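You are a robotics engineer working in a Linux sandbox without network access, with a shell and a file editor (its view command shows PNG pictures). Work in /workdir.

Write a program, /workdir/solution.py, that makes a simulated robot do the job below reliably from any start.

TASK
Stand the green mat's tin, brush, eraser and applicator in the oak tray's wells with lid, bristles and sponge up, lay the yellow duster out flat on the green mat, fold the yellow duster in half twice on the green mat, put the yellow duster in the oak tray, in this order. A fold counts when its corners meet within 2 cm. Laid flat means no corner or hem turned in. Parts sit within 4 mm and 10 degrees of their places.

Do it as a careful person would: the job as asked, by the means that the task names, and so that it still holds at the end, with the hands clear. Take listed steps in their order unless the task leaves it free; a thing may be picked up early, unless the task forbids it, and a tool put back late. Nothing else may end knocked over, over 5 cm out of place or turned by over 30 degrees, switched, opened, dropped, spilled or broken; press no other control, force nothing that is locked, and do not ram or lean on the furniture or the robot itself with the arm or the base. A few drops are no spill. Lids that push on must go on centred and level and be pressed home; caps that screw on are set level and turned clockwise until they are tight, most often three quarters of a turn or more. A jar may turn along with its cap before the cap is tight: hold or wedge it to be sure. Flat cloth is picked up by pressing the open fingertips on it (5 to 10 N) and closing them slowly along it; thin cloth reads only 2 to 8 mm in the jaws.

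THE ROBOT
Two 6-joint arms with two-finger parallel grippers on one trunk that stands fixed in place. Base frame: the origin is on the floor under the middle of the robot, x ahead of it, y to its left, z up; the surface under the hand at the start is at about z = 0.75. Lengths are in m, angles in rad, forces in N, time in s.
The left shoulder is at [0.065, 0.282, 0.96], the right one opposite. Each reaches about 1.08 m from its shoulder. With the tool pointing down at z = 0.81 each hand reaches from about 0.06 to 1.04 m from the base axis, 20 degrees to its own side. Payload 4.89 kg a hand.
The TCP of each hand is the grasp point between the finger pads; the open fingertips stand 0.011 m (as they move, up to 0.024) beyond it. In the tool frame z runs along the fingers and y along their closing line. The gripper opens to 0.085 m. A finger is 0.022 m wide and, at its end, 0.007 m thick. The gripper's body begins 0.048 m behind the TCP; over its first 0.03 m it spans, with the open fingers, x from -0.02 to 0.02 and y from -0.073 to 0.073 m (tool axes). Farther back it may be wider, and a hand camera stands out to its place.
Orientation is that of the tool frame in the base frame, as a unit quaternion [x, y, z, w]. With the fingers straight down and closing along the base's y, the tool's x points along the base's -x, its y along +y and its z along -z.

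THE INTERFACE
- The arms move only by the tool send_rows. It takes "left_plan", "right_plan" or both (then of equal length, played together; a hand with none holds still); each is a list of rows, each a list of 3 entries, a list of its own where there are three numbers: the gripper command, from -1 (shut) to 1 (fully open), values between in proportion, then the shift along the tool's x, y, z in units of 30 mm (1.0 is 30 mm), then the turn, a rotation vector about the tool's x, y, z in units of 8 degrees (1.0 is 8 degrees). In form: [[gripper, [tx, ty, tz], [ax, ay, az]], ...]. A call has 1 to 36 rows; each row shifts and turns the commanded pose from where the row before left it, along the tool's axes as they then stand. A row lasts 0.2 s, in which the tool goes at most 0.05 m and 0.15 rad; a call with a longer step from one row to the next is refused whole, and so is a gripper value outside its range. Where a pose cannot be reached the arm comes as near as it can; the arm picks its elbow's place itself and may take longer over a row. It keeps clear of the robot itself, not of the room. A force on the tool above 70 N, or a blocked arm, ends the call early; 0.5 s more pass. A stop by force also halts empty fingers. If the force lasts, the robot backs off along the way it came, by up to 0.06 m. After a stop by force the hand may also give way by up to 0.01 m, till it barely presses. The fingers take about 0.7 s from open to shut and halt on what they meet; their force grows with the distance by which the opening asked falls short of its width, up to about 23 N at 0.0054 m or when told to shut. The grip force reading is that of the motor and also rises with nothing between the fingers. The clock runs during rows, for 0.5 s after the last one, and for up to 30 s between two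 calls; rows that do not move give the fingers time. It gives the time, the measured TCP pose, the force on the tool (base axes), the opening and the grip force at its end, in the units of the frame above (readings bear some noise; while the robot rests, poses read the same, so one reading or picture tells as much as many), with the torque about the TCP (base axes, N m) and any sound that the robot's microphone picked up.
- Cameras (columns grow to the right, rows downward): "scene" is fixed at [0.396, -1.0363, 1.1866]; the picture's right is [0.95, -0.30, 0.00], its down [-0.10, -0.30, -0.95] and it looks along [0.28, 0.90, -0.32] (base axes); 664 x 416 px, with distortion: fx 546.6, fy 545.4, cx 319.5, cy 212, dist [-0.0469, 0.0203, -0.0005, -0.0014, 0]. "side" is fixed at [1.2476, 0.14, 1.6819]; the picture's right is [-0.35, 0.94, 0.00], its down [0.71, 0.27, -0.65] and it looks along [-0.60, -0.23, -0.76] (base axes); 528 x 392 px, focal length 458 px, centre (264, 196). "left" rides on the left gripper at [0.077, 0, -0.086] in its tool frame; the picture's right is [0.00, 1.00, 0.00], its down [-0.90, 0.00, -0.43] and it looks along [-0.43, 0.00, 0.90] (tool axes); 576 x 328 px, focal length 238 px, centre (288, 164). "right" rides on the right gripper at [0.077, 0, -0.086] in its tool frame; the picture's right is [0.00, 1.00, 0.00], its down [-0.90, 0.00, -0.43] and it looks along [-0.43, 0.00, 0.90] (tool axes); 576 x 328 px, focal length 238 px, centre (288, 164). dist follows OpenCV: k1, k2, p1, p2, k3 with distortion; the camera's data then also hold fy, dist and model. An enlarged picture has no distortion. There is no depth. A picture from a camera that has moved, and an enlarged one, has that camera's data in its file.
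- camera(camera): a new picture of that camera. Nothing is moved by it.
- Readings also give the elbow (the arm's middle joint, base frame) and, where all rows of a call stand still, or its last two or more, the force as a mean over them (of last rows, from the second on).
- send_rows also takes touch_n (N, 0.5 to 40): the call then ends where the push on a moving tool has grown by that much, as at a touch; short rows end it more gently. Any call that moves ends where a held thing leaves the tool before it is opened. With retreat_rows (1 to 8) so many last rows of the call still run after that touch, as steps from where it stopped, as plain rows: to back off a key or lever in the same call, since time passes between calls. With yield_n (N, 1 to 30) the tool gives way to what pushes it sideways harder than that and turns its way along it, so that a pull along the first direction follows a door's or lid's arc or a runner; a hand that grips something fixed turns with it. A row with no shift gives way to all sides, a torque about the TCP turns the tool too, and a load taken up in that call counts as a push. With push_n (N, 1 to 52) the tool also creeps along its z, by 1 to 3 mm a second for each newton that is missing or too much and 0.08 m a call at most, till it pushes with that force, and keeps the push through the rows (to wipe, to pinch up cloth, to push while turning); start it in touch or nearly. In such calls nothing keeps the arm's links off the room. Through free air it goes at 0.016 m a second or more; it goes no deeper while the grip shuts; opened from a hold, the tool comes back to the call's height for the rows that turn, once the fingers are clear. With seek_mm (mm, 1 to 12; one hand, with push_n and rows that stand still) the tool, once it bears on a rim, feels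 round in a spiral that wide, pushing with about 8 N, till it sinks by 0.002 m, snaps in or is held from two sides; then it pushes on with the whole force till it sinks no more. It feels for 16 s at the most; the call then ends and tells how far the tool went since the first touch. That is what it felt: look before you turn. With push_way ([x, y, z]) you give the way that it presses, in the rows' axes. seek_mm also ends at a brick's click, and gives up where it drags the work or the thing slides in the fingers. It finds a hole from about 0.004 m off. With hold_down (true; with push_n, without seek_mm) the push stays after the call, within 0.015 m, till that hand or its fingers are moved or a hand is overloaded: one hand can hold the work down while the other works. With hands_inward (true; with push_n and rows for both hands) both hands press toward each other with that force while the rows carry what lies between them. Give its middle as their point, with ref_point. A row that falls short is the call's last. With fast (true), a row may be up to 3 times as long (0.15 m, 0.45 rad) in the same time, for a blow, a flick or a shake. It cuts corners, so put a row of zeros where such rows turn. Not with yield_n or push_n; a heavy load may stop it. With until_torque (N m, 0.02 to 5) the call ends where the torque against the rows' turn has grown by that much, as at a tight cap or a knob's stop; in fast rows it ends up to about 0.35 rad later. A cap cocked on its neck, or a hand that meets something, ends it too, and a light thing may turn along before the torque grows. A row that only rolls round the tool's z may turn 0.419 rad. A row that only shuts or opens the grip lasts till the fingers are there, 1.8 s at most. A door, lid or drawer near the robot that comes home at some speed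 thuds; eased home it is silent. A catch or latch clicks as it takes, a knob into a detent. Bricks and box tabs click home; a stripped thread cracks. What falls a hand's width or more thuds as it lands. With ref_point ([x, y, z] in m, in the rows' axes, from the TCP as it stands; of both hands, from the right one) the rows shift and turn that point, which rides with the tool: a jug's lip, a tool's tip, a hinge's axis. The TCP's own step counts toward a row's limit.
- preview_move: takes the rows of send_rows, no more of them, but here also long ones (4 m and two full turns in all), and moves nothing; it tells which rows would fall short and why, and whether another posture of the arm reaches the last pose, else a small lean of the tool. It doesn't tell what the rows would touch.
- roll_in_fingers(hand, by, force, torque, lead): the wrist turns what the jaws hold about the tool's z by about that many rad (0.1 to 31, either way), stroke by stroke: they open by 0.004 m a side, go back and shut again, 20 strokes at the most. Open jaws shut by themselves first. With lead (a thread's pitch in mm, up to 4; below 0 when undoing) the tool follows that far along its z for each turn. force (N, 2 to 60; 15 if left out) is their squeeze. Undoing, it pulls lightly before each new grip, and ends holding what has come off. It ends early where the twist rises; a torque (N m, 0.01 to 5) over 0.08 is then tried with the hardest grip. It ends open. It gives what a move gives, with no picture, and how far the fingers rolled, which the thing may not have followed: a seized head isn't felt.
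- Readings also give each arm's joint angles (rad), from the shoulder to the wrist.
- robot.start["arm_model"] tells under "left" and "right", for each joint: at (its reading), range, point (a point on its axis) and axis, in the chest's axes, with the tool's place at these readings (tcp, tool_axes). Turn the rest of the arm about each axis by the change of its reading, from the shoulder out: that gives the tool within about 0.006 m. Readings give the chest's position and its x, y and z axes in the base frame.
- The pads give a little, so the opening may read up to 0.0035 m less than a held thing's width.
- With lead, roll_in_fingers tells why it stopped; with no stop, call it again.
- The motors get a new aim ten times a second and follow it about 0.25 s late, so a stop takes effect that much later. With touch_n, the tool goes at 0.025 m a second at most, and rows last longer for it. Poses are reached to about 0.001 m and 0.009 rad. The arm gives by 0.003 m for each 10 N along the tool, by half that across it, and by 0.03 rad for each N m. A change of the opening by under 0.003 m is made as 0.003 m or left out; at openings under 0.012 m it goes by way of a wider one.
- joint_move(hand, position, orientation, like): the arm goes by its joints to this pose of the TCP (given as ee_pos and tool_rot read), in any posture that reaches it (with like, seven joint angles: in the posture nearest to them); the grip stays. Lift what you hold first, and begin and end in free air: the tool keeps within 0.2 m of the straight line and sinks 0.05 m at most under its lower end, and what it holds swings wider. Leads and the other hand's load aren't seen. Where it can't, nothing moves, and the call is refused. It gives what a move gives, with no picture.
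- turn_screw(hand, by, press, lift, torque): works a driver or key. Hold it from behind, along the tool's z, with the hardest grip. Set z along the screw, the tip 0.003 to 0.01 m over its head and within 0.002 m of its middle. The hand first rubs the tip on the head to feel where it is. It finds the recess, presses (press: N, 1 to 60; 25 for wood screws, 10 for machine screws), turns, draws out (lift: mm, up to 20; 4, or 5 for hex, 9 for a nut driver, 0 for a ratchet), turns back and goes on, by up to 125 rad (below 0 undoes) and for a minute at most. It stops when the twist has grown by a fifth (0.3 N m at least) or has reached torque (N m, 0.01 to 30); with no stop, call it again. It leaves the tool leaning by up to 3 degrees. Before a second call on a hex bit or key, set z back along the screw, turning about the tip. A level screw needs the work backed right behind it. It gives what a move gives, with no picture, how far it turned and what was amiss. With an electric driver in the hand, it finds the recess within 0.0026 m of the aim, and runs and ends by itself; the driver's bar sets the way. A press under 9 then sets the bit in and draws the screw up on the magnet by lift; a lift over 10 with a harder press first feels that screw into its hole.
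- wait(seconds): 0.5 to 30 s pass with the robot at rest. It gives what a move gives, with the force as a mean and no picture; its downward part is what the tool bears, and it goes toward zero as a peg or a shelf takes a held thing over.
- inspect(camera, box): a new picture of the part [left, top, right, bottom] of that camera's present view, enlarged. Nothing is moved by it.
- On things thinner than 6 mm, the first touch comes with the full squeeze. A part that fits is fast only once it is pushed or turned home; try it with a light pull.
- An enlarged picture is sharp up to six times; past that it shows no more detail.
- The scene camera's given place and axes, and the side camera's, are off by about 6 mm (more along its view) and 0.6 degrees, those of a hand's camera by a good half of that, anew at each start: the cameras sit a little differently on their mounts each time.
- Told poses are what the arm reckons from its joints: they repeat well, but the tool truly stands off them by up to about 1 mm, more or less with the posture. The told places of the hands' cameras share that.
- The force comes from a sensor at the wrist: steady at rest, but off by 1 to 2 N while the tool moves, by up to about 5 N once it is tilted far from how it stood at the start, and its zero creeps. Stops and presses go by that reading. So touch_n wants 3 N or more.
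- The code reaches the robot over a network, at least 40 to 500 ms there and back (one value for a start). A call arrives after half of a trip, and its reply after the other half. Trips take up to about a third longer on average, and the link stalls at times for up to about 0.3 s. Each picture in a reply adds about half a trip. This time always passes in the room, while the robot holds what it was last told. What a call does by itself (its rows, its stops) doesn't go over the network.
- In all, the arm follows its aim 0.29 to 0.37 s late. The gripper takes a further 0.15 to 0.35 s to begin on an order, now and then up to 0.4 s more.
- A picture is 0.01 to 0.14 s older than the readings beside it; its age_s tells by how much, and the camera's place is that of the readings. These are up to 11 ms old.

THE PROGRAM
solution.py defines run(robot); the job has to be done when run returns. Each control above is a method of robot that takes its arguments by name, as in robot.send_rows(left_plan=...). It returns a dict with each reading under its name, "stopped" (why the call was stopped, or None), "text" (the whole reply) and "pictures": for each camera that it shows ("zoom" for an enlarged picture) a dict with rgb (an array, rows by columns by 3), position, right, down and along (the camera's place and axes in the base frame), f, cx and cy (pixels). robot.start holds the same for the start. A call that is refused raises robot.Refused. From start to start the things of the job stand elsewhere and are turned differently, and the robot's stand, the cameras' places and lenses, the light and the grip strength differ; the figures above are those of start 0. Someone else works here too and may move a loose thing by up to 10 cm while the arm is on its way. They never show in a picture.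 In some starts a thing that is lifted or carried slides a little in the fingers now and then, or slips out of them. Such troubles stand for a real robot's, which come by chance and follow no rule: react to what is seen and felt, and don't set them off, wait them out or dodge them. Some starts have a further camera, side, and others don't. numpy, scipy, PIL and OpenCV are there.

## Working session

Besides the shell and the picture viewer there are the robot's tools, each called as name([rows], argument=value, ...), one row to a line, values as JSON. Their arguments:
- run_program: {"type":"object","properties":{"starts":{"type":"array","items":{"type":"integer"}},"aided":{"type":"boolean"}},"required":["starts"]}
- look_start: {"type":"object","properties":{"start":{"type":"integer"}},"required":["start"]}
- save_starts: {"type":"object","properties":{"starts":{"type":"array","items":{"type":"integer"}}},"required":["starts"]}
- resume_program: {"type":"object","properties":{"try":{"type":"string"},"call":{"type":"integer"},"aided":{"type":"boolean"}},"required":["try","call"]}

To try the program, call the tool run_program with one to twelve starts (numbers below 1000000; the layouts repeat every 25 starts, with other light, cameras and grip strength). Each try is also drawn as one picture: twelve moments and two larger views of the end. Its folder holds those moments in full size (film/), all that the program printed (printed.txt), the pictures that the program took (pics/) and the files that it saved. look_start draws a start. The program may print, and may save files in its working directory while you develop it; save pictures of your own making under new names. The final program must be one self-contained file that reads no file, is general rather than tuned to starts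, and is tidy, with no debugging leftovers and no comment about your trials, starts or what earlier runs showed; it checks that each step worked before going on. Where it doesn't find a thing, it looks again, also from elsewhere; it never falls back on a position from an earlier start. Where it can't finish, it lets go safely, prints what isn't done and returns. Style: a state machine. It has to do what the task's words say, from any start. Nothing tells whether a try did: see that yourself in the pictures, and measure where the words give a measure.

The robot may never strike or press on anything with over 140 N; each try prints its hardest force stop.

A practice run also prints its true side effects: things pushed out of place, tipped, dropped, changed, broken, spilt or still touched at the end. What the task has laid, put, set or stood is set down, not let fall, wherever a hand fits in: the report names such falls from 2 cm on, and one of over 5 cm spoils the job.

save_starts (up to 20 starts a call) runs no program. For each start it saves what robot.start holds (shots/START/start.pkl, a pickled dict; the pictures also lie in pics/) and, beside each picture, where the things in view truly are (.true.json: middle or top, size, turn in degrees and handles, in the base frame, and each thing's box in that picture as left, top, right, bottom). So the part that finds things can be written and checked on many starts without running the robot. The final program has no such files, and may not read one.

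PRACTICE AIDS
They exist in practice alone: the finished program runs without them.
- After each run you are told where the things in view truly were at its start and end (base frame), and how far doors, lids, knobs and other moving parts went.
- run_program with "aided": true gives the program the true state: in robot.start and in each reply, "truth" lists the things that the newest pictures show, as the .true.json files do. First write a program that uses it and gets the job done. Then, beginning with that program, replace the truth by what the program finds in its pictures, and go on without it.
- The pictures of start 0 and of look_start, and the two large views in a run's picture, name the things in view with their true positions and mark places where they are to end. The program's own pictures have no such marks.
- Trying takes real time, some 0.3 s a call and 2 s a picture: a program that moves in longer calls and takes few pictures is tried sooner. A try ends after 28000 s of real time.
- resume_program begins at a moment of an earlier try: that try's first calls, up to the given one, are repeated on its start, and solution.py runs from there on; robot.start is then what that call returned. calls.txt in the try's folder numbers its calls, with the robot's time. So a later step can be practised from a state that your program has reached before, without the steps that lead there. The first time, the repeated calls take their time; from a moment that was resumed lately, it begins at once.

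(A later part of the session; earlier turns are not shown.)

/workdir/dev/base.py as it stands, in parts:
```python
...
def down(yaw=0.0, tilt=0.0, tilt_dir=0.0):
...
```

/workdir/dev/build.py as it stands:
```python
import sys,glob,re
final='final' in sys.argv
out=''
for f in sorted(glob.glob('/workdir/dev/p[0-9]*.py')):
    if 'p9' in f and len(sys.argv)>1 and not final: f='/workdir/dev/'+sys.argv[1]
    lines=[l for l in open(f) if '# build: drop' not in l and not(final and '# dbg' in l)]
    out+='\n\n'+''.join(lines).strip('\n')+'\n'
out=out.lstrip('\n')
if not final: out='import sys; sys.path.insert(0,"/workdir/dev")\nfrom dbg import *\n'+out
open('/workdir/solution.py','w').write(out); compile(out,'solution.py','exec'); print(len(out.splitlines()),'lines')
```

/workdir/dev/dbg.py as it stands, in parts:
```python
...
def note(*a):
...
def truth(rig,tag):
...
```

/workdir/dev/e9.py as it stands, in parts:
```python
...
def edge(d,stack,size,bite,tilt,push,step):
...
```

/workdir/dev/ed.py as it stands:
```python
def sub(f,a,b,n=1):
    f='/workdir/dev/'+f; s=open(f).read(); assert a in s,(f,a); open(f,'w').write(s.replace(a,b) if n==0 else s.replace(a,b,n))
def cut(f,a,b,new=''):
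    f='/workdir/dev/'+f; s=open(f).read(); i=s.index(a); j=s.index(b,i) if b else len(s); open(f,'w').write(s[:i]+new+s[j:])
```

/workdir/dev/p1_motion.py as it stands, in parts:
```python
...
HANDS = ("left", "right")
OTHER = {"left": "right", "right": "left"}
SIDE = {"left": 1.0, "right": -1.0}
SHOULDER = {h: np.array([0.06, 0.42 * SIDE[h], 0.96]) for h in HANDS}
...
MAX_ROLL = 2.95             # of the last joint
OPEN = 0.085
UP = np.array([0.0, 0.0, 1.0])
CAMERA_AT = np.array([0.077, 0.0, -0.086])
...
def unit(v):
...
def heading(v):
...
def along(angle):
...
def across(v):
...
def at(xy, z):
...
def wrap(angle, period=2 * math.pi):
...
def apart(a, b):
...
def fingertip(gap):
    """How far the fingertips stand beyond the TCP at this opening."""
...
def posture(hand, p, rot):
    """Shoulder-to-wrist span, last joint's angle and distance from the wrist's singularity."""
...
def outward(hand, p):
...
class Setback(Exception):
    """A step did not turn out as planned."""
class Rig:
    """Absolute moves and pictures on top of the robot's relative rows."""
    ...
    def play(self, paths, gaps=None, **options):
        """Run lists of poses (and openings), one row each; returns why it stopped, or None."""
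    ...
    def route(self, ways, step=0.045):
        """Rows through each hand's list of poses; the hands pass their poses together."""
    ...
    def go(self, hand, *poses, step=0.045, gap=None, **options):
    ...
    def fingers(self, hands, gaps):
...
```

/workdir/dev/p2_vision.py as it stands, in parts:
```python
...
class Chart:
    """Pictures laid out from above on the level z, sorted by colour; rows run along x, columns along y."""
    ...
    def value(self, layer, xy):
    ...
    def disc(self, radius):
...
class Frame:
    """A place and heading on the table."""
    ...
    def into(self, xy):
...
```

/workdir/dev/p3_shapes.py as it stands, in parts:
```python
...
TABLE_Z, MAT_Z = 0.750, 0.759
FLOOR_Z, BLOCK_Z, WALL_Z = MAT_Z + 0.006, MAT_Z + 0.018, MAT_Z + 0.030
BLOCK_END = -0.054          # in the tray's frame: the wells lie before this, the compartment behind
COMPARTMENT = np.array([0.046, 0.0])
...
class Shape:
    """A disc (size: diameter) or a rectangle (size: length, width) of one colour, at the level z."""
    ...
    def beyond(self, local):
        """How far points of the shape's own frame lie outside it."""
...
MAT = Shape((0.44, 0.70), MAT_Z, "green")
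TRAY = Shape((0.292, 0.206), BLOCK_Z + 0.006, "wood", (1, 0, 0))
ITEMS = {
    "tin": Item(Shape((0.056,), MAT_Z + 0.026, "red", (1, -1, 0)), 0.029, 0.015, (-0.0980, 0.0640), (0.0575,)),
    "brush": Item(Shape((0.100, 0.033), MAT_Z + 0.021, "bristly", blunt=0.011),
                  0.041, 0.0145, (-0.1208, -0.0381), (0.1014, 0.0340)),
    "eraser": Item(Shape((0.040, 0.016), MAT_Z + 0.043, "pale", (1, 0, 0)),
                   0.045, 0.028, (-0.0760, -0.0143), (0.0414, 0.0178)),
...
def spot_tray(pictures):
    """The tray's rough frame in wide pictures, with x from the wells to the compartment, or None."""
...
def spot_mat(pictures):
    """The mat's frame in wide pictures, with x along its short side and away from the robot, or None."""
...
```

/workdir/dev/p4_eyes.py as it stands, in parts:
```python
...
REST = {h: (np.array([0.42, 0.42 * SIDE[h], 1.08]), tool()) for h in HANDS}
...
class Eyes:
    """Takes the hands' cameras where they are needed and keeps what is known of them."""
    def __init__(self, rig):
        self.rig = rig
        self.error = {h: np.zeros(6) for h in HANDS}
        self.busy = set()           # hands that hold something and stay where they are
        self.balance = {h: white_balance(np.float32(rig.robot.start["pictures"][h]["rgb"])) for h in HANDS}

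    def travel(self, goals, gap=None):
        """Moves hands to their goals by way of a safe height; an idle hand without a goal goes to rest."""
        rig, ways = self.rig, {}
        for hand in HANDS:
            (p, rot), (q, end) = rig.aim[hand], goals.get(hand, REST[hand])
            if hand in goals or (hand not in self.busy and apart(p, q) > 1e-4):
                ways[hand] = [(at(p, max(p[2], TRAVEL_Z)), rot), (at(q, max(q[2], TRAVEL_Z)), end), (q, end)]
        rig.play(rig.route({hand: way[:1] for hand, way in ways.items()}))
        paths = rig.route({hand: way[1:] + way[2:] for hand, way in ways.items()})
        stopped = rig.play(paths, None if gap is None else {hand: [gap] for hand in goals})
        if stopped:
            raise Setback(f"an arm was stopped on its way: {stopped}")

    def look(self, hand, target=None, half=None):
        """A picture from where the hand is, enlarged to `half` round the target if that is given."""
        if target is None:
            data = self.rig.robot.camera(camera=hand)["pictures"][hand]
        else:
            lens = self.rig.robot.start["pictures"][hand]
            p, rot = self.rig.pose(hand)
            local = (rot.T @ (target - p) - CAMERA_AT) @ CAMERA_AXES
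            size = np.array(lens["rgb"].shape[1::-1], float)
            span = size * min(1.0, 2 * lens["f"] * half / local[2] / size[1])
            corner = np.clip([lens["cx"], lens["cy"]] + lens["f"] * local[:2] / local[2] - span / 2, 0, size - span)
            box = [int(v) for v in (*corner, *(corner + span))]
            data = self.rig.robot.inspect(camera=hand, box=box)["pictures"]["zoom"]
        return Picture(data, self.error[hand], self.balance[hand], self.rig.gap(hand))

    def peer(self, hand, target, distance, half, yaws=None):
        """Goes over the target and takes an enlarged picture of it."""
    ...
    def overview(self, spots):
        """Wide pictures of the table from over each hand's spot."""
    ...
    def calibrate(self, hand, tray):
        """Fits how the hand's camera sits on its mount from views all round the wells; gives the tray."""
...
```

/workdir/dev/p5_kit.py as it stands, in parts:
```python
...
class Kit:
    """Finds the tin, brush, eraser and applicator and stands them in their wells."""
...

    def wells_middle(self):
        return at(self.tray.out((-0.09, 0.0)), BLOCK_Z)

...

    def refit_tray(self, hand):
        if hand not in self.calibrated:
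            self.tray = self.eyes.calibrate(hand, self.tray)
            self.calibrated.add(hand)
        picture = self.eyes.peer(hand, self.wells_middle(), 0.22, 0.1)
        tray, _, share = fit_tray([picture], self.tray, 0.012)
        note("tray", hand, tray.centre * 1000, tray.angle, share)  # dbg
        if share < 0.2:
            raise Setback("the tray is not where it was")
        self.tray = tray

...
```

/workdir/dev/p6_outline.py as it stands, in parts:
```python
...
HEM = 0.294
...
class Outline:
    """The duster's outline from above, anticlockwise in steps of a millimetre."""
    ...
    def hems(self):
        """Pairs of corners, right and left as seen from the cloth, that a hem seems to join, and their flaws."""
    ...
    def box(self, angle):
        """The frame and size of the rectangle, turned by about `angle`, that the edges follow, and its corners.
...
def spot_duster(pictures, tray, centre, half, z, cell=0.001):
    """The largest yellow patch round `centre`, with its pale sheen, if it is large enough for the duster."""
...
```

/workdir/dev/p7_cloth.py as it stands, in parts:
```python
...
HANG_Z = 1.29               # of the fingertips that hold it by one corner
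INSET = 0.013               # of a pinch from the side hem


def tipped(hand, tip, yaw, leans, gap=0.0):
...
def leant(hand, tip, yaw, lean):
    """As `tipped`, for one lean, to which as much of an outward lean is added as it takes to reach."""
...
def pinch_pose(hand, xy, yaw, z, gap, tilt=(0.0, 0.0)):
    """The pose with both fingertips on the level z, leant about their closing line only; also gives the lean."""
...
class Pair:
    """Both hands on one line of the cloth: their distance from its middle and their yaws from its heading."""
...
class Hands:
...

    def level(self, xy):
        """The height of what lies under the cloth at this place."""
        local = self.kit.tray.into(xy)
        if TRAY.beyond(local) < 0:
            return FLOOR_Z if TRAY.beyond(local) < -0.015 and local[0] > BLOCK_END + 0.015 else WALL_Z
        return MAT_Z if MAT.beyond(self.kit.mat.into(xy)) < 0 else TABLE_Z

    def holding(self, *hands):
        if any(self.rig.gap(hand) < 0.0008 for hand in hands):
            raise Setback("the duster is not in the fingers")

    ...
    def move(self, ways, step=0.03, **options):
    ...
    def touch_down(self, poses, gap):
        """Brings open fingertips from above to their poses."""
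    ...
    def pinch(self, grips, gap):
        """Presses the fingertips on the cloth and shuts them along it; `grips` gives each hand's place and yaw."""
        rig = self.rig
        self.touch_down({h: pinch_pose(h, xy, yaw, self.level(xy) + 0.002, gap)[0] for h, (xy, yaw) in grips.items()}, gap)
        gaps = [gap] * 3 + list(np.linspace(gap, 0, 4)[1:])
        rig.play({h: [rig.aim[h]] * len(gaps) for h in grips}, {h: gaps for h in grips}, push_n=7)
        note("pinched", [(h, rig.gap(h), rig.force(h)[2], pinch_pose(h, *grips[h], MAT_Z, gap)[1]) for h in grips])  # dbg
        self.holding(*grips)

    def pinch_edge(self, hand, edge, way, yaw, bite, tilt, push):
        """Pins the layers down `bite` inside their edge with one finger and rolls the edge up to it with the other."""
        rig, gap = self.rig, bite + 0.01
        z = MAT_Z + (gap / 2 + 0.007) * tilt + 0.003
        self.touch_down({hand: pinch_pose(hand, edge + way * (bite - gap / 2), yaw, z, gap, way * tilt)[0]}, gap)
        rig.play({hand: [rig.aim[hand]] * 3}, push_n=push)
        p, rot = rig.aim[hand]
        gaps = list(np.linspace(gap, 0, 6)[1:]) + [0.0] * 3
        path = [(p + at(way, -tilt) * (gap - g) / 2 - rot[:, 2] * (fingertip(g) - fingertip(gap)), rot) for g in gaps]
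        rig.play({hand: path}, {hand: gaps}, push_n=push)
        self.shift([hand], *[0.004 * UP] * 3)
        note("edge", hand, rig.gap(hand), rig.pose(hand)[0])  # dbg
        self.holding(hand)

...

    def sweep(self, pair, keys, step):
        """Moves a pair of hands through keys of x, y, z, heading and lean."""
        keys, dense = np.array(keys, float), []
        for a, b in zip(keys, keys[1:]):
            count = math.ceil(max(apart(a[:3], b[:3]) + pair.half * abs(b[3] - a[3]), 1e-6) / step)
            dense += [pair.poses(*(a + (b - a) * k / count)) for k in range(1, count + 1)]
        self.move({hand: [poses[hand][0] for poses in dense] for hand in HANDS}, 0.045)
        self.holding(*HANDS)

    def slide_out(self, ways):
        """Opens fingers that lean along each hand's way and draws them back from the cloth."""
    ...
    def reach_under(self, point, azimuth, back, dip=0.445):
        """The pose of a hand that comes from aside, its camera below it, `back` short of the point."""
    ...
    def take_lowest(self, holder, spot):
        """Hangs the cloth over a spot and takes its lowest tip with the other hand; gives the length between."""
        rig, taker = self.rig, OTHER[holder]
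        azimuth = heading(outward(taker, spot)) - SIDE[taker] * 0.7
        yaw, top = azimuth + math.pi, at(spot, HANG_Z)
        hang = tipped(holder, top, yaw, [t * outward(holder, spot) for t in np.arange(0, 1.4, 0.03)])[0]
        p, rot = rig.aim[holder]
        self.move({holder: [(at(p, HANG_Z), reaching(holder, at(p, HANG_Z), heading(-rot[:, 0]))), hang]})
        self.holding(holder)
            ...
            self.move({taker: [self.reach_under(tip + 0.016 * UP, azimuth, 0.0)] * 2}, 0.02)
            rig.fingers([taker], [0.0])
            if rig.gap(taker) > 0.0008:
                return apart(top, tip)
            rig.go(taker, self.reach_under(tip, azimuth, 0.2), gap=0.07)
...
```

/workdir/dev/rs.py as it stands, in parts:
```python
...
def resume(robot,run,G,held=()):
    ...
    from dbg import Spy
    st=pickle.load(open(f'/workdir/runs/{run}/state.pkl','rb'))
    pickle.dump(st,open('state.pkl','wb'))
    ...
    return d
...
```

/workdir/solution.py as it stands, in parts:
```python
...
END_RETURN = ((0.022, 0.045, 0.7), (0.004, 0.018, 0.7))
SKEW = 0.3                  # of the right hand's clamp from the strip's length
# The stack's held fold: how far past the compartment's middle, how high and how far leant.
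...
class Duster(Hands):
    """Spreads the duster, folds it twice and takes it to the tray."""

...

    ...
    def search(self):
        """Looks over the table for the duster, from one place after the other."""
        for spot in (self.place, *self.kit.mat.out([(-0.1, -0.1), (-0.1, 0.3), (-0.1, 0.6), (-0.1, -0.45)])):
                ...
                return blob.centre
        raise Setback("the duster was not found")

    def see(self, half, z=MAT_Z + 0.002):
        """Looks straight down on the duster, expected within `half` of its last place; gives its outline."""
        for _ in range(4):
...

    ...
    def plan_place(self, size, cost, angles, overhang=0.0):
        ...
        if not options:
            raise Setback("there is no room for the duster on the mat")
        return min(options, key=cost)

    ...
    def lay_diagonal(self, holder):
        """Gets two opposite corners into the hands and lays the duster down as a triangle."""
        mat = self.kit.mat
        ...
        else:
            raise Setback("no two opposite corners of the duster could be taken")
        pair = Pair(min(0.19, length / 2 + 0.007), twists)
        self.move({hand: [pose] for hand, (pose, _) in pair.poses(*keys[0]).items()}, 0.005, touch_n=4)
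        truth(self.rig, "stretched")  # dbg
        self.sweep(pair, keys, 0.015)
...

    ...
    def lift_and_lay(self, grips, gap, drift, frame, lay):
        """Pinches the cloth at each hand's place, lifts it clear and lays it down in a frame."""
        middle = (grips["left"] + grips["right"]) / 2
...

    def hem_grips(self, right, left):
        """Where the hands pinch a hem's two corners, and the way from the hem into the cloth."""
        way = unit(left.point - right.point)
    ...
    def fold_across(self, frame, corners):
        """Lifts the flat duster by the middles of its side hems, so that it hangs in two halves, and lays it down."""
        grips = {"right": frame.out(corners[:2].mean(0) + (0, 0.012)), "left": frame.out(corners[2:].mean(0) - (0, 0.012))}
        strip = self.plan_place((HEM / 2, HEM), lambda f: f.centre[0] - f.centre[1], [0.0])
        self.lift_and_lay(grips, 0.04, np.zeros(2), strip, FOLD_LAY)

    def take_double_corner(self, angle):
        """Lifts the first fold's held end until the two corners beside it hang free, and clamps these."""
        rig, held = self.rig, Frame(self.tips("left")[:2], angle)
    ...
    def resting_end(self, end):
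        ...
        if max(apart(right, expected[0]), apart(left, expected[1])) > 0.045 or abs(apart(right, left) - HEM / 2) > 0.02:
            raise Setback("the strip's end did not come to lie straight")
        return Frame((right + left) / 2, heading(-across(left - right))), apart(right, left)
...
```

View /tmp/m.png

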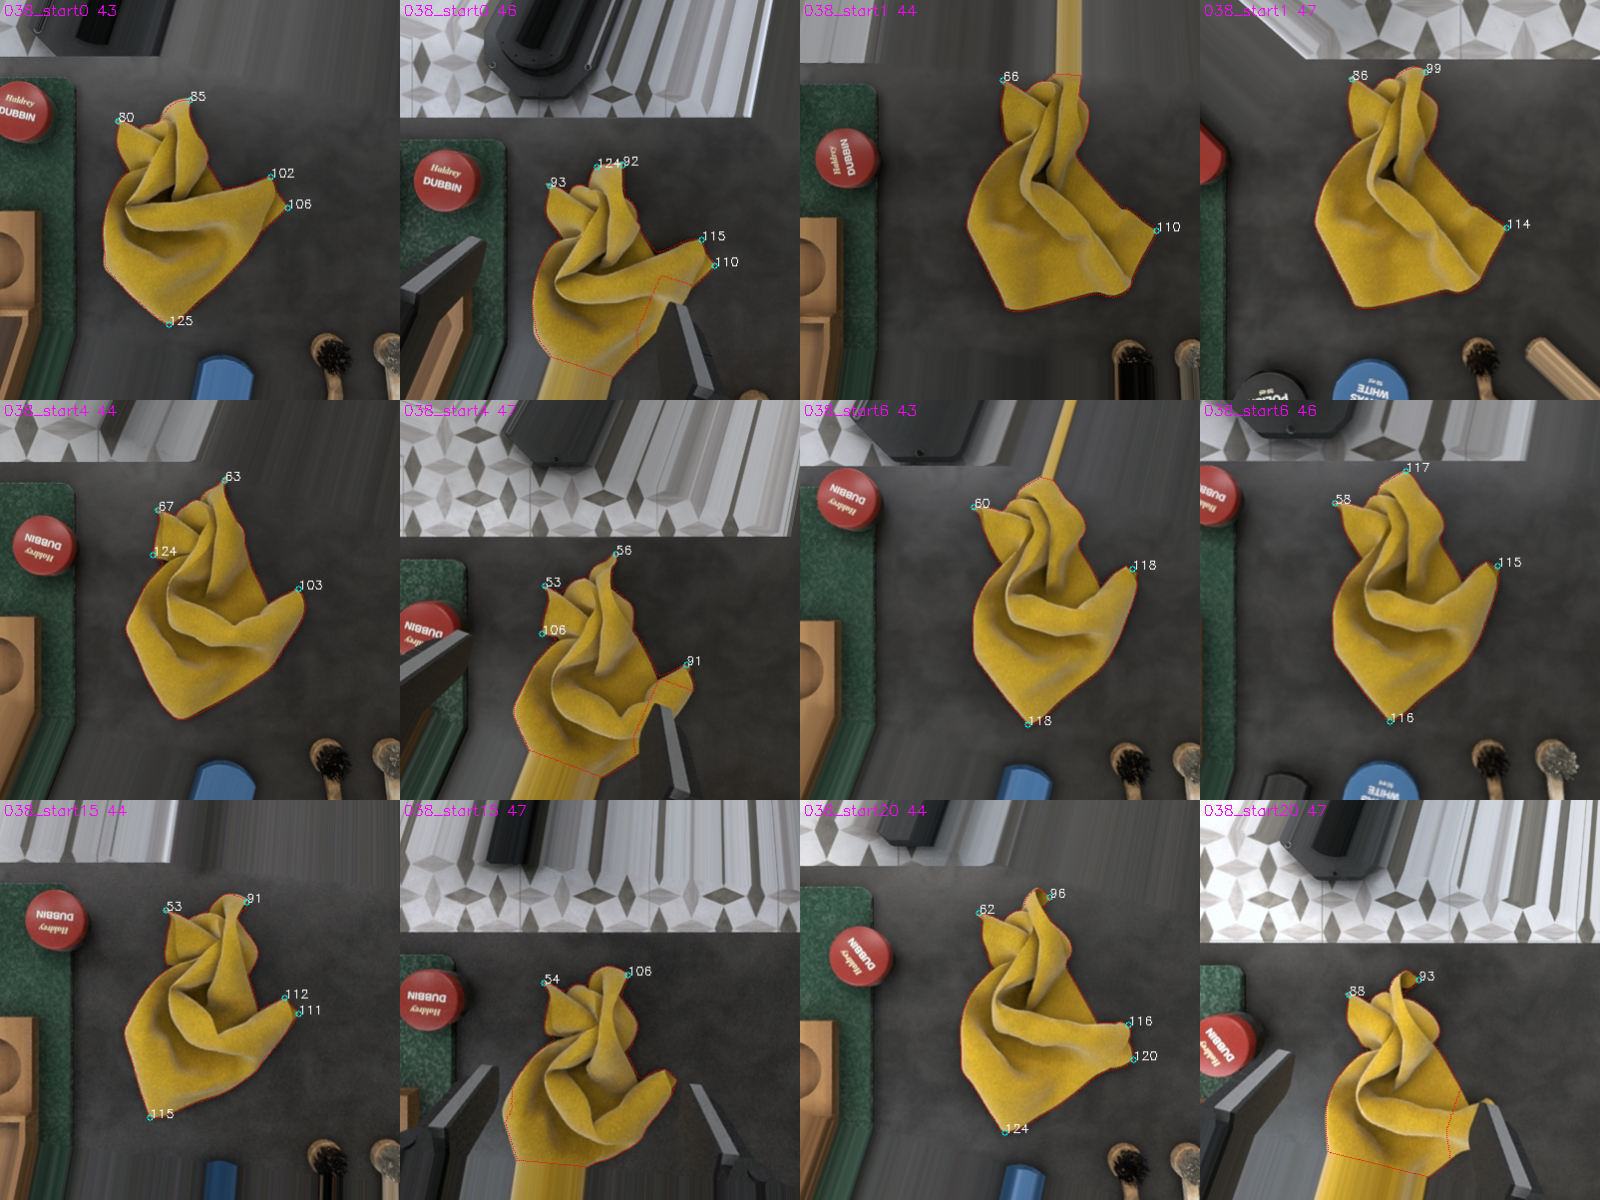

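```bash
cd /workdir/dev && python3 - <<'E'
from ed import *
cut('p7_cloth.py','    def level(self, xy):','    def holding(self, *hands):')
sub('p7_cloth.py','self.level(xy)','self.kit.level(xy)',0)
sub('p7_cloth.py','''    def holding(self, *hands):
        if any(self.rig.gap(hand) < 0.0008 for hand in hands):
''','''    def holds(self, hand):
        return self.rig.asked[hand] == 0 and self.rig.gap(hand) > 0.0008

    def holding(self, *hands):
        if not all(self.holds(hand) for hand in hands):
''')
cut('p7_cloth.py','    def pinch_edge(','    def sweep(','''    def pinch_fold(self, hand, fold, way, yaw):
        """Pins all layers down with one finger, `way` from their fold, and rolls the fold up to it with the other."""
        rig, gap = self.rig, BITE + 0.008
        self.touch_down({hand: pinch_pose(hand, fold + way * (BITE - gap / 2), yaw, MAT_Z + 0.005, gap, way * 0.01)[0]}, gap)
        rig.play({hand: [rig.aim[hand]] * 4}, push_n=8)
        p, rot = rig.aim[hand]
        gaps = [*np.repeat(np.linspace(gap, 0.012, 9)[1:], 3), *[0.0] * 5]
        rig.play({hand: [(p + at(way * (gap - g) / 2, -0.0026) - rot[:, 2] * (fingertip(g) - fingertip(gap)), rot)
                         for g in gaps]}, {hand: gaps})
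        self.shift([hand], *[0.004 * UP] * 3, 0.015 * UP, step=0.005)
        note("fold pinched", hand, rig.gap(hand), self.tips(hand))  # dbg
        self.holding(hand)

    def stroke(self, hand, yaw, way, pull=(0.0, 0.0)):
        """Lowers the shut fingers along a way of x, y and height over the mat, presses, and draws them by `pull`."""
        rig = self.rig
        poses = [pinch_pose(hand, point[:2], yaw, MAT_Z + point[2], 0.0)[0] for point in way]
        self.eyes.travel({hand: poses[0]}, 0.0)
        self.move({hand: poses[1:]}, 0.006)
        rig.play({hand: [rig.aim[hand]] * 4}, push_n=3.5)
        if any(pull):
            p, rot = rig.aim[hand]
            rig.play({hand: [(p + at(pull, 0) * min(1, k / 5), rot) for k in range(1, 7)]}, push_n=3)
        self.shift([hand], 0.04 * UP)

''')
sub('p7_cloth.py','''INSET = 0.013               # of a pinch from the side hem
''','''INSET = 0.013               # of a pinch from the side hem
BITE = 0.034                # of a pinch from the fold that it takes up
''')
sub('p7_cloth.py','''            rig.fingers([taker], [0.0])
            if rig.gap(taker) > 0.0008:''','''            rig.fingers([taker], [0.0])
            self.holding(holder)
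            if self.holds(taker):''')
sub('p5_kit.py','''    def wells_middle(self):''','''    def level(self, xy):
        """The height of the table, the mat or the tray at this place."""
        local = self.tray.into(xy)
        if TRAY.beyond(local) < 0:
            return BLOCK_Z if local[0] < BLOCK_END else FLOOR_Z
        return MAT_Z if MAT.beyond(self.mat.into(xy)) < 0.003 else TABLE_Z

    def wells_middle(self):''')
E
cat > p8_duster.py <<'E'
from p7_cloth import *  # build: drop


# ---------------------------------------------------------------- laying out and folding the duster

# How far along the lay, how high and how far leant the fingertips go, from the laid cloth's middle.
DIAGONAL_LAY = ((0.12, 1.14, 0.0), (0.24, 1.02, 0.0), (0.24, 0.961, 0.0), (0.03, 0.797, 0.0), (0.0, 0.769, 0.0))
HEM_LAY = ((0.188, 1.05, 0.2), (0.188, 1.036, 0.2), (0.135, 1.007, 0.3), (-0.078, 0.800, 0.6), (-0.1215, 0.7746, 0.7))
FOLD_LAY = ((-0.128, 0.926, -0.1), (-0.128, 0.901, -0.1), (-0.080, 0.8765, -0.2), (0.033, 0.789, -0.5), (0.064, 0.7746, -0.7))
# The first fold's held end as it is lifted: how far forward, to the left, up and leant.
FLAG_LIFT = ((0.01, -0.03, 0.08, 0.5), (0.02, -0.07, 0.14, 0.35), (0.02, -0.08, 0.16, 0.25))
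# The strip's held end: how far ahead of the end that rests, how high, and how far the right hand leans.
END_LAY = ((-0.06, 0.31, 0.4), (-0.15, 0.30, 0.4), (-0.15, 0.225, 0.4), (0.06, 0.22, 0.4),
           (0.125, 0.122, 0.4), (0.096, 0.108, 0.5), (0.056, 0.082, 0.6))
END_RETURN = ((0.022, 0.045, 0.7), (0.004, 0.018, 0.7))
SKEW = 0.3                  # of the right hand's clamp from the strip's length
TRAIL = 0.07                # from the fingers that draw the folded duster to the point about which it swings
# How far past the compartment's middle and how high the fingertips draw it.
TRAY_LAY = ((-0.23, 0.779), (-0.135, 0.807), (-0.06, 0.807), (0.0, 0.802), (0.05, 0.785), (0.06, 0.776))


def lay_keys(frame, lay):
    return [(*frame.out((s, 0.0)), z, frame.angle, lean) for s, z, lean in lay]


def nearer_hand(xy):
    return min(HANDS, key=lambda hand: apart(xy, SHOULDER[hand][:2]))


class Duster(Hands):
    """Spreads the duster, folds it twice and takes it to the tray."""

    def __init__(self, rig, eyes, kit):
        super().__init__(rig, eyes, kit)
        self.place = None           # where it was last seen or laid
        self.outline = None
        self.floor = None           # a chart of the mat
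        self.room = None            # and how far each of its cells is from what stands there

    # ---- looking

    def search(self):
        """Looks over the table for the duster, from one place after the other."""
        for spot in self.kit.mat.out([(-0.1, 0.45), (-0.1, -0.05), (-0.05, 0.2), (-0.1, -0.4), (-0.1, 0.7)]):
            pictures = self.eyes.overview({nearer_hand(spot): spot - (0.08, 0.0)})
            blob = spot_duster(pictures, self.kit.tray, spot, 0.5, MAT_Z, 0.004)
            if blob:
                return blob.centre
        raise Setback("the duster was not found")

    def see(self, half, angle=0.0):
        """Looks straight down on the duster, expected within `half` of its last place; gives its outline."""
        blob = None
        for _ in range(4):
            if self.place is None:
                self.place = self.search()
            hand, z = nearer_hand(self.place), max(MAT_Z, min(FLOOR_Z, self.kit.level(self.place))) + 0.002
            yaws = [angle + SIDE[hand] * quarter * math.pi / 2 for quarter in (0, 1, -1)]
            picture = self.eyes.peer(hand, at(self.place, z), 0.03 + 2.3 * half, half, yaws)
            blob = spot_duster([picture], self.kit.tray, self.place, half + 0.08, z)
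            self.place = blob.centre if blob else None
            if blob and blob.whole:
                break
            half = min(0.22, half + 0.04)
        if not blob:
            raise Setback("the duster was not found")
        self.outline = Outline(blob)
        return self.outline

    def square(self, side, angle, slack):
        """The frame, size and corners of the outline if it is a square with about this side, else None."""
        frame, size, corners = self.outline.box(angle)
        note("box", frame.centre, math.degrees(frame.angle), size * 1000, "corners", (np.abs(corners) - size / 2) * 1000, "fill", self.outline.area / size.prod()); truth(self.rig, "box")  # dbg
        if (np.abs(size - side).max() < slack and (size / 2 - np.abs(corners)).max() < 0.004 + slack
                and abs(self.outline.area / size.prod() - 1) < 0.04):
            return frame, size, frame.out(corners)
        return None

    def on_mat(self, points):
        return MAT.beyond(self.kit.mat.into(points)).max() < 0

    # ---- choosing places

    def chart_mat(self):
        """Notes how much room there is on the mat; the tray is given twice the berth of other things."""
        mat = self.kit.mat
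        pictures = self.eyes.overview({"left": mat.out((-0.2, 0.12)), "right": mat.out((-0.2, -0.23))})
        self.floor = chart = Chart(pictures, mat.out((0.0, -0.1)), 0.32, MAT_Z, 0.004)
        free = cv2.morphologyEx(np.uint8(chart.green | chart.yellow | ~chart.seen), cv2.MORPH_CLOSE, chart.disc(0.008))
        taken = (free == 0) & (MAT.beyond(mat.into(chart.xy)) < -0.012)
        self.room = np.minimum(ndimage.distance_transform_edt(~taken) * chart.cell, TRAY.beyond(self.kit.tray.into(chart.xy)) / 2)

    def leftmost(self, size, x, angle, margin):
        """The frame farthest to the left on the mat, at this x and angle, that has room for a rectangle, or None."""
        mat, rim = self.kit.mat, Shape(size, MAT_Z, blunt=0.0).edge[::3, :2]
        inside = np.vstack([rim * share for share in (1.0, 0.75, 0.5, 0.25)])
        for y in np.arange(0.1, -0.25, -0.005):
            frame = Frame(mat.out((x, y)), mat.angle + angle)
            points = frame.out(inside)
            local = mat.into(points)
            if local[:, 1].min() > 0.02 - MAT.size[1] / 2 and self.floor.value(self.room, points[local[:, 0] > -0.27]).min() > margin:
                return frame
        return None

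    def best_place(self, frames, cost=lambda frame: 0.0):
        frames = [frame for frame in frames if frame]
        if not frames:
            raise Setback("there is no room for the duster on the mat")
        return min(frames, key=cost)

    def flat_place(self, next_pinch, overhang):
        """Where both hands can lay the duster flat, and then pinch it `next_pinch` beyond its middle."""
        mat, pair = self.kit.mat, Pair(HEM / 2 - INSET, {hand: -math.pi / 2 for hand in HANDS})

        def cost(frame):
            strain = max(strain for key in lay_keys(frame, HEM_LAY)[1::3] for _, strain in pair.poses(*key).values())
            lean = max(pinch_pose(hand, frame.out((next_pinch, SIDE[hand] * pair.half)), frame.angle + math.pi / 2, MAT_Z, 0.04)[1]
                       for hand in HANDS)
            return 3 * strain ** 6 + lean + 0.3 * abs(frame.angle - mat.angle) + 1.5 * abs(mat.into(frame.centre)[0] + 0.045)

        return self.best_place([self.leftmost((HEM, HEM), x + HEM / 2 * along(angle).sum() + 0.028 - MAT.size[0] / 2, angle, 0.025)
                                for angle in np.radians(np.arange(0, 41, 5)) for x in np.arange(-overhang, 0.05, 0.02)], cost)

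    # ---- spreading

    def free_to_pinch(self, xy):
        local = self.kit.tray.into(xy)
        return TRAY.beyond(local) > 0.035 or np.abs(local - COMPARTMENT).max() < 0.055

    def pick_up(self, by_tip):
        """Pinches the duster by its sharpest tip, or else well inside its outline; gives the hand."""
        outline = self.see(0.17)
        tips = [tip for tip in outline.corners(0.012, 2.0).values() if self.free_to_pinch(tip.point)
                and self.kit.mat.into(tip.point)[0] > -MAT.size[0] / 2 - 0.02
                and apart(tip.point, SHOULDER[nearer_hand(tip.point)][:2]) < 0.95]
        if by_tip and tips:
            tip = min(tips, key=lambda corner: corner.angle)
            place, yaw = tip.point + tip.inward * 0.014, heading(tip.inward)
        else:
            chart, depth = outline.blob.chart, ndimage.distance_transform_edt(outline.blob.mask)
            inner = chart.xy[::5, ::5][depth[::5, ::5] > min(25, 0.7 * depth.max())]
            place, yaw = min(inner, key=lambda xy: xy[0] + (not self.free_to_pinch(xy))), 0.0
        hand = "left" if apart(place, SHOULDER["left"][:2]) < 0.88 else nearer_hand(place)
        note("pick", hand, place, yaw); truth(self.rig, "heap")  # dbg
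        if abs(wrap(yaw - heading(outward(hand, place)))) > 2.6:
            yaw += math.pi
        self.pinch({hand: (place, yaw)}, 0.032)
        return hand

    def lay_diagonal(self, holder):
        """Gets two opposite corners into the hands and lays the duster down as a triangle."""
        mat = self.kit.mat
        angle, twists = mat.angle + 0.38, {hand: -SIDE[hand] * math.pi / 2 for hand in HANDS}
        frame = Frame(mat.out((-0.185, 0.035)) - 0.19 * across(along(angle)), angle)
        keys = lay_keys(frame, DIAGONAL_LAY)
        for _ in range(4):
            length = self.take_lowest(holder, mat.out((np.clip(0.76 - mat.centre[0], -0.11, 0.1), 0.04)))
            note("length", length)  # dbg
            self.shift([OTHER[holder]], 0.04 * UP)
            self.move({hand: [pose] for hand, (pose, _) in Pair(max(0.1, length / 2 - 0.02), twists).poses(*keys[0]).items()})
            self.holding(*HANDS)
            if length > 0.335:
                break
            self.rig.fingers([holder], [0.04])
            holder = OTHER[holder]
            self.eyes.travel({holder: self.rig.aim[holder]})
        else:
            raise Setback("no two opposite corners of the duster could be taken")
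        pair = Pair(min(0.19, length / 2 + 0.007), twists)
        self.move({hand: [pose] for hand, (pose, _) in pair.poses(*keys[0]).items()}, 0.005, touch_n=4)
        truth(self.rig, "stretched")  # dbg
        self.sweep(pair, keys, 0.015)
        self.place = frame.out((0.08, 0.0))
        self.rig.fingers(HANDS, [0.025])
        self.move({h: [(self.rig.aim[h][0] + at(SIDE[h] * 0.03 * frame.axes[1], rise), self.rig.aim[h][1]) for rise in (0.01, 0.06)]
                   for h in HANDS}, 0.015)

    def twists(self, grips, angle, frame):
        """Each hand's yaw from the held hem's heading: one that its wrist allows throughout, camera on the high side."""
        def demerit(hand, twist):
            pose, lean = pinch_pose(hand, grips[hand], angle + twist, MAT_Z, 0.04)
            pair = Pair(HEM / 2 - INSET, {h: twist for h in HANDS})
            rolls = [posture(hand, *pose)[1]] + [posture(hand, *pair.poses(*key)[hand][0])[1] for key in lay_keys(frame, HEM_LAY)]
            return 10 * (max(np.abs(np.unwrap(rolls))) > MAX_ROLL) - pose[1][2, 0] + 0.02 * max(np.abs(rolls))
        return {hand: min((-math.pi / 2, math.pi / 2), key=lambda twist: demerit(hand, twist)) for hand in HANDS}

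    def lift_and_lay(self, grips, gap, drift, frame, lay, twists=None):
        """Pinches the cloth at each hand's place, lifts it clear and lays it down in a frame."""
        angle = frame.angle + wrap(heading(-across(grips["left"] - grips["right"])) - frame.angle)
        twists = twists or self.twists(grips, angle, frame)
        self.pinch({hand: (grips[hand], angle + twists[hand]) for hand in HANDS}, gap)
        tips = [self.tips(hand) for hand in HANDS]
        pair = Pair(apart(*tips) / 2 + 0.001, twists)
        middle, keys = (tips[0] + tips[1])[:2] / 2, lay_keys(frame, lay)
        top = keys[0][2] + 0.015
        self.sweep(pair, [(*middle, MAT_Z + 0.01, angle, 0.0), (*(middle + drift), MAT_Z + 0.6 * (top - MAT_Z), angle, 0.0),
                          (*(middle + drift), top, angle, 0.0), (*keys[0][:2], top, *keys[0][3:]), keys[0]], 0.025)
        self.rig.robot.wait(seconds=1)
        truth(self.rig, "hang")  # dbg
        self.sweep(pair, keys, 0.015)
        self.place = frame.centre

    def hem_grips(self, right, left):
        """Where the hands pinch a hem's two corners, and the way from the hem into the cloth."""
        way = unit(left.point - right.point)
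        inward = across(way)
        ends = [right.point + way * INSET + inward * 0.0205, left.point - way * INSET + inward * 0.0205]
        if way @ self.kit.mat.out((-0.5, 1.0)) - way @ self.kit.mat.centre < 0:
            ends.reverse()
        return {"right": ends[0], "left": ends[1]}, inward

    def best_hem(self):
        """The flaw, grips and inward way of the best hem that both hands can pinch, or None."""
        options = []
        for flaw, *corners in self.outline.hems():
            grips, inward = self.hem_grips(*corners)
            lean = max(pinch_pose(hand, grips[hand], heading(across(inward)), MAT_Z, 0.04)[1] for hand in HANDS)
            note("hem", flaw, lean, grips["left"], grips["right"], inward)  # dbg
            if lean < 0.6 and all(self.free_to_pinch(xy) and self.kit.mat.into(xy)[0] > -0.235 for xy in grips.values()):
                options.append((flaw + 0.02 * lean + 0.012 * inward[0], (flaw, grips, inward)))
        return min(options, key=lambda option: option[0])[1] if options else None

    def lay_by_hem(self, flaw, grips, inward):
        """Lays the duster out by a hem: flat on the mat by a clean far one, else so that the far one is in reach next."""
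        clean = flaw < 0.025 and inward @ across(grips["left"] - grips["right"]) > 0
        frame = self.flat_place(0.0, 0.0) if clean else self.flat_place(HEM / 2 - 0.02, 0.1)
        note("lay", clean, self.kit.mat.into(frame.centre), math.degrees(frame.angle))  # dbg
        self.lift_and_lay(grips, 0.032, inward * 0.09, frame, HEM_LAY)
        self.slide_out({hand: frame.axes[0] for hand in HANDS})
        return frame.angle

    def smooth(self, corner, inward):
        """Lays a curled corner down with a slanting stroke outward."""
        hand = nearer_hand(corner)
        ahead = heading(outward(hand, corner))
        self.stroke(hand, ahead + wrap(heading(inward) - ahead, math.pi),
                    [at(corner + inside * inward, height) for inside, height in ((0.04, 0.028), (0.02, 0.009), (0.01, 0.004))])

    # ---- folding

    def fold_across(self, corners):
        """Lifts the flat duster by the middles of its side hems, so that it hangs in two halves, and lays it down.

        The strip then runs away from the robot, and the left hand keeps hold of its near end; gives its heading.
        """
        right, left = corners[:2].mean(0), corners[2:].mean(0)
        inset = 0.012 * unit(left - right)
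        x = max(-0.04, 0.73 - self.kit.mat.centre[0])
        strip = self.best_place(self.leftmost((HEM, HEM / 2), x, angle, 0.04) for angle in (-0.2, 0.0, -0.4))
        note("strip", self.kit.mat.into(strip.centre), strip.angle)  # dbg
        self.lift_and_lay({"right": right + inset, "left": left - inset}, 0.04, np.zeros(2),
                          Frame(strip.centre, strip.angle + math.pi / 2), FOLD_LAY, {hand: -math.pi / 2 for hand in HANDS})
        self.slide_out({"right": -strip.axes[1]})
        truth(self.rig, "strip")  # dbg
        return strip.angle

    def take_double_corner(self, angle):
        """Lifts the first fold's held end until the two corners beside it hang free, and clamps these."""
        rig, held = self.rig, Frame(self.tips("left")[:2], angle)
        lift = [leant("left", at(held.out((x, y)), MAT_Z + z), angle, -lean * held.axes[1])[0] for x, y, z, lean in FLAG_LIFT]
        clamp = at(held.out(np.add(FLAG_LIFT[-1][:2], (-0.024, 0.005))), MAT_Z + FLAG_LIFT[-1][2] - 0.11)
        before, rot = self.reach_under(clamp, angle, 0.08, 0.5)
        aside = at(-0.12 * held.axes[1], 0.12)
        rig.play(rig.route({"right": [(rig.aim["right"][0] + aside, rig.aim["right"][1]), (before + aside, rot),
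                                      (before + 0.06 * UP, rot), (before, rot)]}), {"right": [OPEN]})
        self.move({"left": lift + lift[-1:] * 3}, 0.015)
        note("flag", self.tips("left"), clamp); self.eyes.look("right"); truth(rig, "flag")  # dbg
        self.move({"right": [self.reach_under(clamp, angle, 0.0, 0.5)] * 2}, 0.02)
        rig.fingers(["right"], [0.0])
        note("clamp", self.tips("right"), rig.gap("right")); self.eyes.look("right"); truth(rig, "clamp")  # dbg
        self.holding(*HANDS)

    def carry_end(self, end, width, keys):
        """Moves the strip's held end through keys, which count from the frame of the end that rests."""
        ways = {hand: [] for hand in HANDS}
        for forward, height, lean in keys:
            left = at(end.out((forward + 0.012, min(0.132 - width / 2, width / 2 - 0.012))), MAT_Z + height)
            right = at(end.out((forward + 0.026, 0.009 - width / 2)), MAT_Z + height)
            ways["left"].append(leant("left", left, end.angle, -0.7 * end.axes[1])[0])
            ways["right"].append(leant("right", right, end.angle + math.pi / 2 - SKEW, lean * along(end.angle - SKEW))[0])
        self.move(ways, 0.015)
        self.holding(*HANDS)

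    def resting_end(self, end):
        """The frame and the width of the strip's end that lies on the mat, near the frame `end`."""
        z = MAT_Z + 0.003
        blob = spot_duster([self.eyes.look("left", at(end.centre, z), 0.11)], self.kit.tray, end.centre, 0.16, z)
        corners = [corner.point for corner in Outline(blob).corners(0.02, 2.2).values()] if blob else []
        expected = end.out([(0.0, -HEM / 4), (0.0, HEM / 4)])
        right, left = (min([*corners, end.centre], key=lambda corner: apart(corner, place)) for place in expected)
        note("resting", right, left, end.into(right) * 1000, end.into(left) * 1000, apart(right, left))  # dbg
        if max(apart(right, expected[0]), apart(left, expected[1])) > 0.045 or abs(apart(right, left) - HEM / 2) > 0.02:
            raise Setback("the strip's end did not come to lie straight")
        return Frame((right + left) / 2, heading(-across(left - right))), apart(right, left)

    def fold_along(self):
        """Lifts the strip, combs its free end over the table's edge, lays half of it down and brings the held end back."""
        spot = self.best_place([self.leftmost((HEM / 2 + 0.04, HEM / 2), -0.1, 0.0, 0.045)])
        end = Frame(spot.out((-HEM / 4, 0.0)), spot.angle)
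        self.carry_end(end, HEM / 2, END_LAY[:2])
        self.rig.robot.wait(seconds=1)
        truth(self.rig, "hang")  # dbg
        self.carry_end(end, HEM / 2, END_LAY[2:])
        self.place = spot.centre
        truth(self.rig, "hover")  # dbg
        end, width = self.resting_end(end)
        self.carry_end(end, width, END_RETURN)
        note("down", self.tips("left"), self.tips("right")); truth(self.rig, "down")  # dbg
        self.slide_out({"left": -end.axes[1], "right": along(end.angle - SKEW)})
        self.place = end.out((HEM / 4, 0.0))
        return end.angle

    def draw_taut(self, stack, size):
        """Draws the slack of the second fold out of the top layer, toward its free corner."""
        place = stack.out((0.03, 0.022) - size / 2)
        self.stroke("right", stack.angle - math.pi / 2, [at(place + 0.01 * stack.axes[0], 0.035), at(place, 0.005)], -0.01 * stack.axes[0])

    # ---- putting away

    def sled_way(self, stack, size):
        """The places and headings by which the stack's held fold is drawn round and over the tray's right wall."""
        lane = Frame(self.kit.tray.out(COMPARTMENT), self.kit.tray.angle + math.pi / 2)
        start = stack.out((size[0] / 2 - BITE - TRAIL, 0.0))
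        ahead = lane.into(start)[1] / -(stack.axes[0] @ lane.axes[1])
        bend, straight = start + ahead * stack.axes[0], lane.out((-0.195, 0.0))
        ease = bend - min(ahead, 1.3 * apart(bend, straight)) * stack.axes[0]
        trail = [(start, stack.axes[0])]
        trail += [((1 - t) ** 2 * ease + 2 * t * (1 - t) * bend + t * t * straight, unit((1 - t) * (bend - ease) + t * (straight - bend)))
                  for t in np.linspace(0, 1, 9)]
        trail += [(lane.out((s - TRAIL, 0.0)), lane.axes[0]) for s, _ in TRAY_LAY[2:]]
        tips = [xy + TRAIL * way for xy, way in trail]
        return [(at(tip, np.interp(lane.into(tip)[0], *zip(*TRAY_LAY))), heading(way)) for tip, (_, way) in zip(tips, trail)]

    def put_away(self, stack, size):
        """Pinches the stack by its second fold and draws it into the tray, low enough that it never hangs."""
        way, fold = self.sled_way(stack, size), stack.out((size[0] / 2, 0.0))
        options = []
        for hand in HANDS:
            for twist in (-math.pi / 2, math.pi / 2):
                poses, strains = zip(*[leant(hand, tip, angle + twist, np.zeros(2)) for tip, angle in way])
                rolls = np.unwrap([posture(hand, *pose)[1] for pose in poses])
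                lowest = min((p + rot @ CAMERA_AT)[2] for p, rot in poses[-4:])
                options.append((10 * (np.abs(rolls).max() > MAX_ROLL) + max(strains) + 10 * max(0.0, 0.865 - lowest)
                                + pinch_pose(hand, fold, stack.angle + twist, MAT_Z, 0.04)[1] / 2, hand, twist, poses))
        note("sled", [(o[0], o[1], o[2]) for o in options])  # dbg
        _, hand, twist, poses = min(options, key=lambda option: option[0])
        self.pinch_fold(hand, fold, -stack.axes[0], stack.angle + twist)
        truth(self.rig, "pinched")  # dbg
        self.place = None
        self.move({hand: poses}, 0.012)
        truth(self.rig, "in")  # dbg
        self.holding(hand)
        self.rig.fingers([hand], [0.02])
        self.shift([hand], at(0.005 * along(way[-1][1]), 0.03), at(0.005 * along(way[-1][1]), 0.08))
        self.place = self.kit.tray.out(COMPARTMENT)

    def let_go(self):
        """Sets down on the mat whatever the hands hold of the duster, and opens them."""
        rig, mat = self.rig, self.kit.mat
        holders = sorted(filter(self.holds, HANDS), key=lambda hand: -self.tips(hand)[2])
        if holders and self.tips(holders[0])[2] > MAT_Z + 0.06:
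            hand = holders[0]
            rig.fingers([OTHER[hand]], [0.04])
            self.eyes.travel({hand: rig.aim[hand]})
            yaw, top = heading(outward(hand, mat.centre)), at(self.tips(hand), max(1.2, self.tips(hand)[2]))
            way = [top] + [at(mat.out(xy), z) for xy, z in (((0.0, -0.08), 1.2), ((0.0, -0.08), 1.05), ((-0.17, -0.03), MAT_Z + 0.02))]
            rig.go(hand, *[leant(hand, tip, yaw, np.zeros(2))[0] for tip in way], step=0.025)
            self.place = mat.out((-0.06, -0.06))
        rig.fingers(HANDS, [0.04])
        rig.play(rig.route({hand: [(rig.aim[hand][0] + 0.06 * UP, rig.aim[hand][1])] for hand in HANDS}, 0.02))
E
cat > p9_job.py <<'E'
from p8_duster import *  # build: drop


# ---------------------------------------------------------------- the job

class Job:
    """The job as a state machine: each state does one step, checks it, and gives the state that comes next."""

    def __init__(self, robot):
        self.rig = Rig(robot)
        self.eyes = Eyes(self.rig)
        self.kit = self.duster = None
        self.visits = {}
        self.shape = None           # the duster's frame, size and corners, when it lies square
        self.heading = 0.0          # of the duster's edges, as last laid
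        self.lays = 0               # since it last hung by a corner
        self.undone = ["the kit is not in its wells", "the duster is not laid flat",
                       "the duster is not folded twice", "the duster is not in the tray"]
        self.reached = 0
        # For each state: how often it may be tried, and the state that follows a setback in it.
        self.rules = {
            self.survey: (6, self.survey),
            self.stow: (20, self.stow),
            self.check_kit: (6, self.check_kit),
            self.prepare: (4, self.prepare),
            self.spread: (9, self.spread),
            self.lay_out: (24, self.lay_out),
            self.smooth: (10, self.lay_out),
            self.fold: (5, self.lay_out),
            self.put_away: (6, self.find_stack),
            self.find_stack: (6, self.spread),
            self.check_tray: (8, self.spread),
            self.finish: (3, self.finish),
        }

    def run(self):
        state = self.survey
        while state:
            limit, fallback = self.rules[state]
            self.visits[state] = self.visits.get(state, 0) + 1
            if self.visits[state] > limit:
                break
            note("STATE", state.__name__)  # dbg
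            try:
                state = state()
            except (Setback, self.rig.robot.Refused) as why:
                print(f"{state.__name__}: {why}")
                note("SETBACK", why); self.duster and truth(self.rig, "setback")  # dbg
                self.free_hands()
                state = fallback
        self.eyes.rest()
        for part in self.undone[self.reached:]:
            print("Not done:", part)

    def free_hands(self):
        if self.duster:
            self.duster.let_go()

    def survey(self):
        """Finds the mat and the tray, each time from other places."""
        shift = np.array([(0.0, 0.0), (0.06, -0.1), (0.06, 0.1)][(self.visits[self.survey] - 1) % 3])
        mat = spot_mat(self.eyes.overview({hand: shift + (0.57, 0.22 * SIDE[hand] - 0.05) for hand in HANDS}))
        tray = mat and spot_tray(self.eyes.overview({"left": mat.out(shift + (-0.15, 0.2))}))
        if not tray:
            raise Setback("the mat and the tray were not both found")
        note("mat", mat.centre, mat.angle, "tray", tray.centre, tray.angle)  # dbg
        self.kit = Kit(self.rig, self.eyes, mat, tray)
        return self.stow

    def stow(self):
        name = next(name for name in ITEMS if name not in self.kit.stowed)
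        self.kit.survey()
        self.kit.stow(name)
        return self.stow if len(self.kit.stowed) < len(ITEMS) else self.check_kit

    def check_kit(self):
        self.reached = 1
        return self.prepare

    def prepare(self):
        """Gets both cameras and the chart of the mat ready for the duster."""
        for hand in HANDS:
            self.kit.calibrate(hand)
        self.duster = Duster(self.rig, self.eyes, self.kit)
        self.duster.chart_mat()
        import pickle; pickle.dump((self.eyes.error, self.eyes.balance, {h: self.rig.robot.start["pictures"][h] for h in HANDS}, (self.kit.mat.centre, self.kit.mat.angle), (self.kit.tray.centre, self.kit.tray.angle), self.duster.floor.rgb, self.duster.room), open("state.pkl", "wb"))  # dbg
        return self.spread

    def spread(self):
        """Opens the duster out in the air and lays it down as a triangle."""
        self.reached, self.lays, self.heading = 1, 0, self.kit.mat.angle
        self.duster.lay_diagonal(self.duster.pick_up(by_tip=self.visits[self.spread] % 3 > 0))
        return self.lay_out

    def lay_out(self):
        """Lays the duster out by a hem, unless it lies flat on the mat already."""
        duster, self.reached = self.duster, 1
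        duster.see(0.2, self.heading)
        self.shape = duster.square(HEM, self.kit.mat.angle + 0.3, 0.016)
        if self.shape and duster.on_mat(self.shape[2]) and self.lays:
            return self.smooth
        return self.lay_again()

    def lay_again(self):
        hem = self.duster.best_hem()
        if hem is None or self.lays >= 5:
            return self.spread
        self.lays += 1
        self.heading = self.duster.lay_by_hem(*hem)
        return self.lay_out

    def smooth(self):
        """Presses the corners down and checks that no corner or hem is turned in."""
        duster, (frame, _, corners) = self.duster, self.shape
        for corner in corners:
            duster.smooth(corner, unit(frame.centre - corner))
        duster.see(0.18, frame.angle)
        self.shape = duster.square(HEM, frame.angle, 0.009)
        if not self.shape or not duster.on_mat(self.shape[2]):
            return self.lay_again()
        self.reached = 2
        return self.fold

    def fold(self):
        duster, self.lays = self.duster, 0
        duster.take_double_corner(duster.fold_across(self.shape[2]))
        angle = duster.fold_along()
        duster.see(0.11, angle)
        self.shape = duster.square(HEM / 2, angle, 0.02)
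        if not self.shape:
            return self.spread
        duster.draw_taut(*self.shape[:2])
        return self.find_stack

    def find_stack(self):
        """Checks that the duster lies folded on the mat."""
        duster = self.duster
        duster.see(0.1, self.kit.mat.angle)
        self.shape = duster.square(HEM / 2, self.kit.mat.angle, 0.016)
        if not self.shape or not duster.on_mat(self.shape[2]):
            return self.spread
        self.reached = 3
        return self.put_away

    def put_away(self):
        self.kit.refit_tray("left")
        self.duster.put_away(*self.shape[:2])
        return self.check_tray

    def check_tray(self):
        duster = self.duster
        duster.see(0.11, self.kit.tray.angle)
        self.shape = duster.square(HEM / 2, self.kit.tray.angle, 0.018)
        if not self.shape:
            return self.spread
        return self.finish

    def finish(self):
        self.reached = 4
        return None


def run(robot):
    robot = Spy(robot)  # dbg
    Job(robot).run()
E
python3 - <<'E'
from ed import *
sub('p5_kit.py','''    def refit_tray(self, hand):
        if hand not in self.calibrated:
            self.tray = self.eyes.calibrate(hand, self.tray)
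            self.calibrated.add(hand)
''','''    def calibrate(self, hand):
        if hand not in self.calibrated:
            self.tray = self.eyes.calibrate(hand, self.tray)
            self.calibrated.add(hand)

    def refit_tray(self, hand):
        self.calibrate(hand)
''')
sub('p4_eyes.py','''    def look(self, hand''','''    def rest(self):
        self.travel(REST, OPEN)

    def look(self, hand''')
sub('p4_eyes.py','''        self.busy = set()           # hands that hold something and stay where they are
''','')
sub('p4_eyes.py','(hand not in self.busy and apart(p, q) > 1e-4)','apart(p, q) > 1e-4')
sub('p4_eyes.py','if hand in goals or apart','if hand in goals or apart')
E
python3 build.py
```

```text
1660 lines
```

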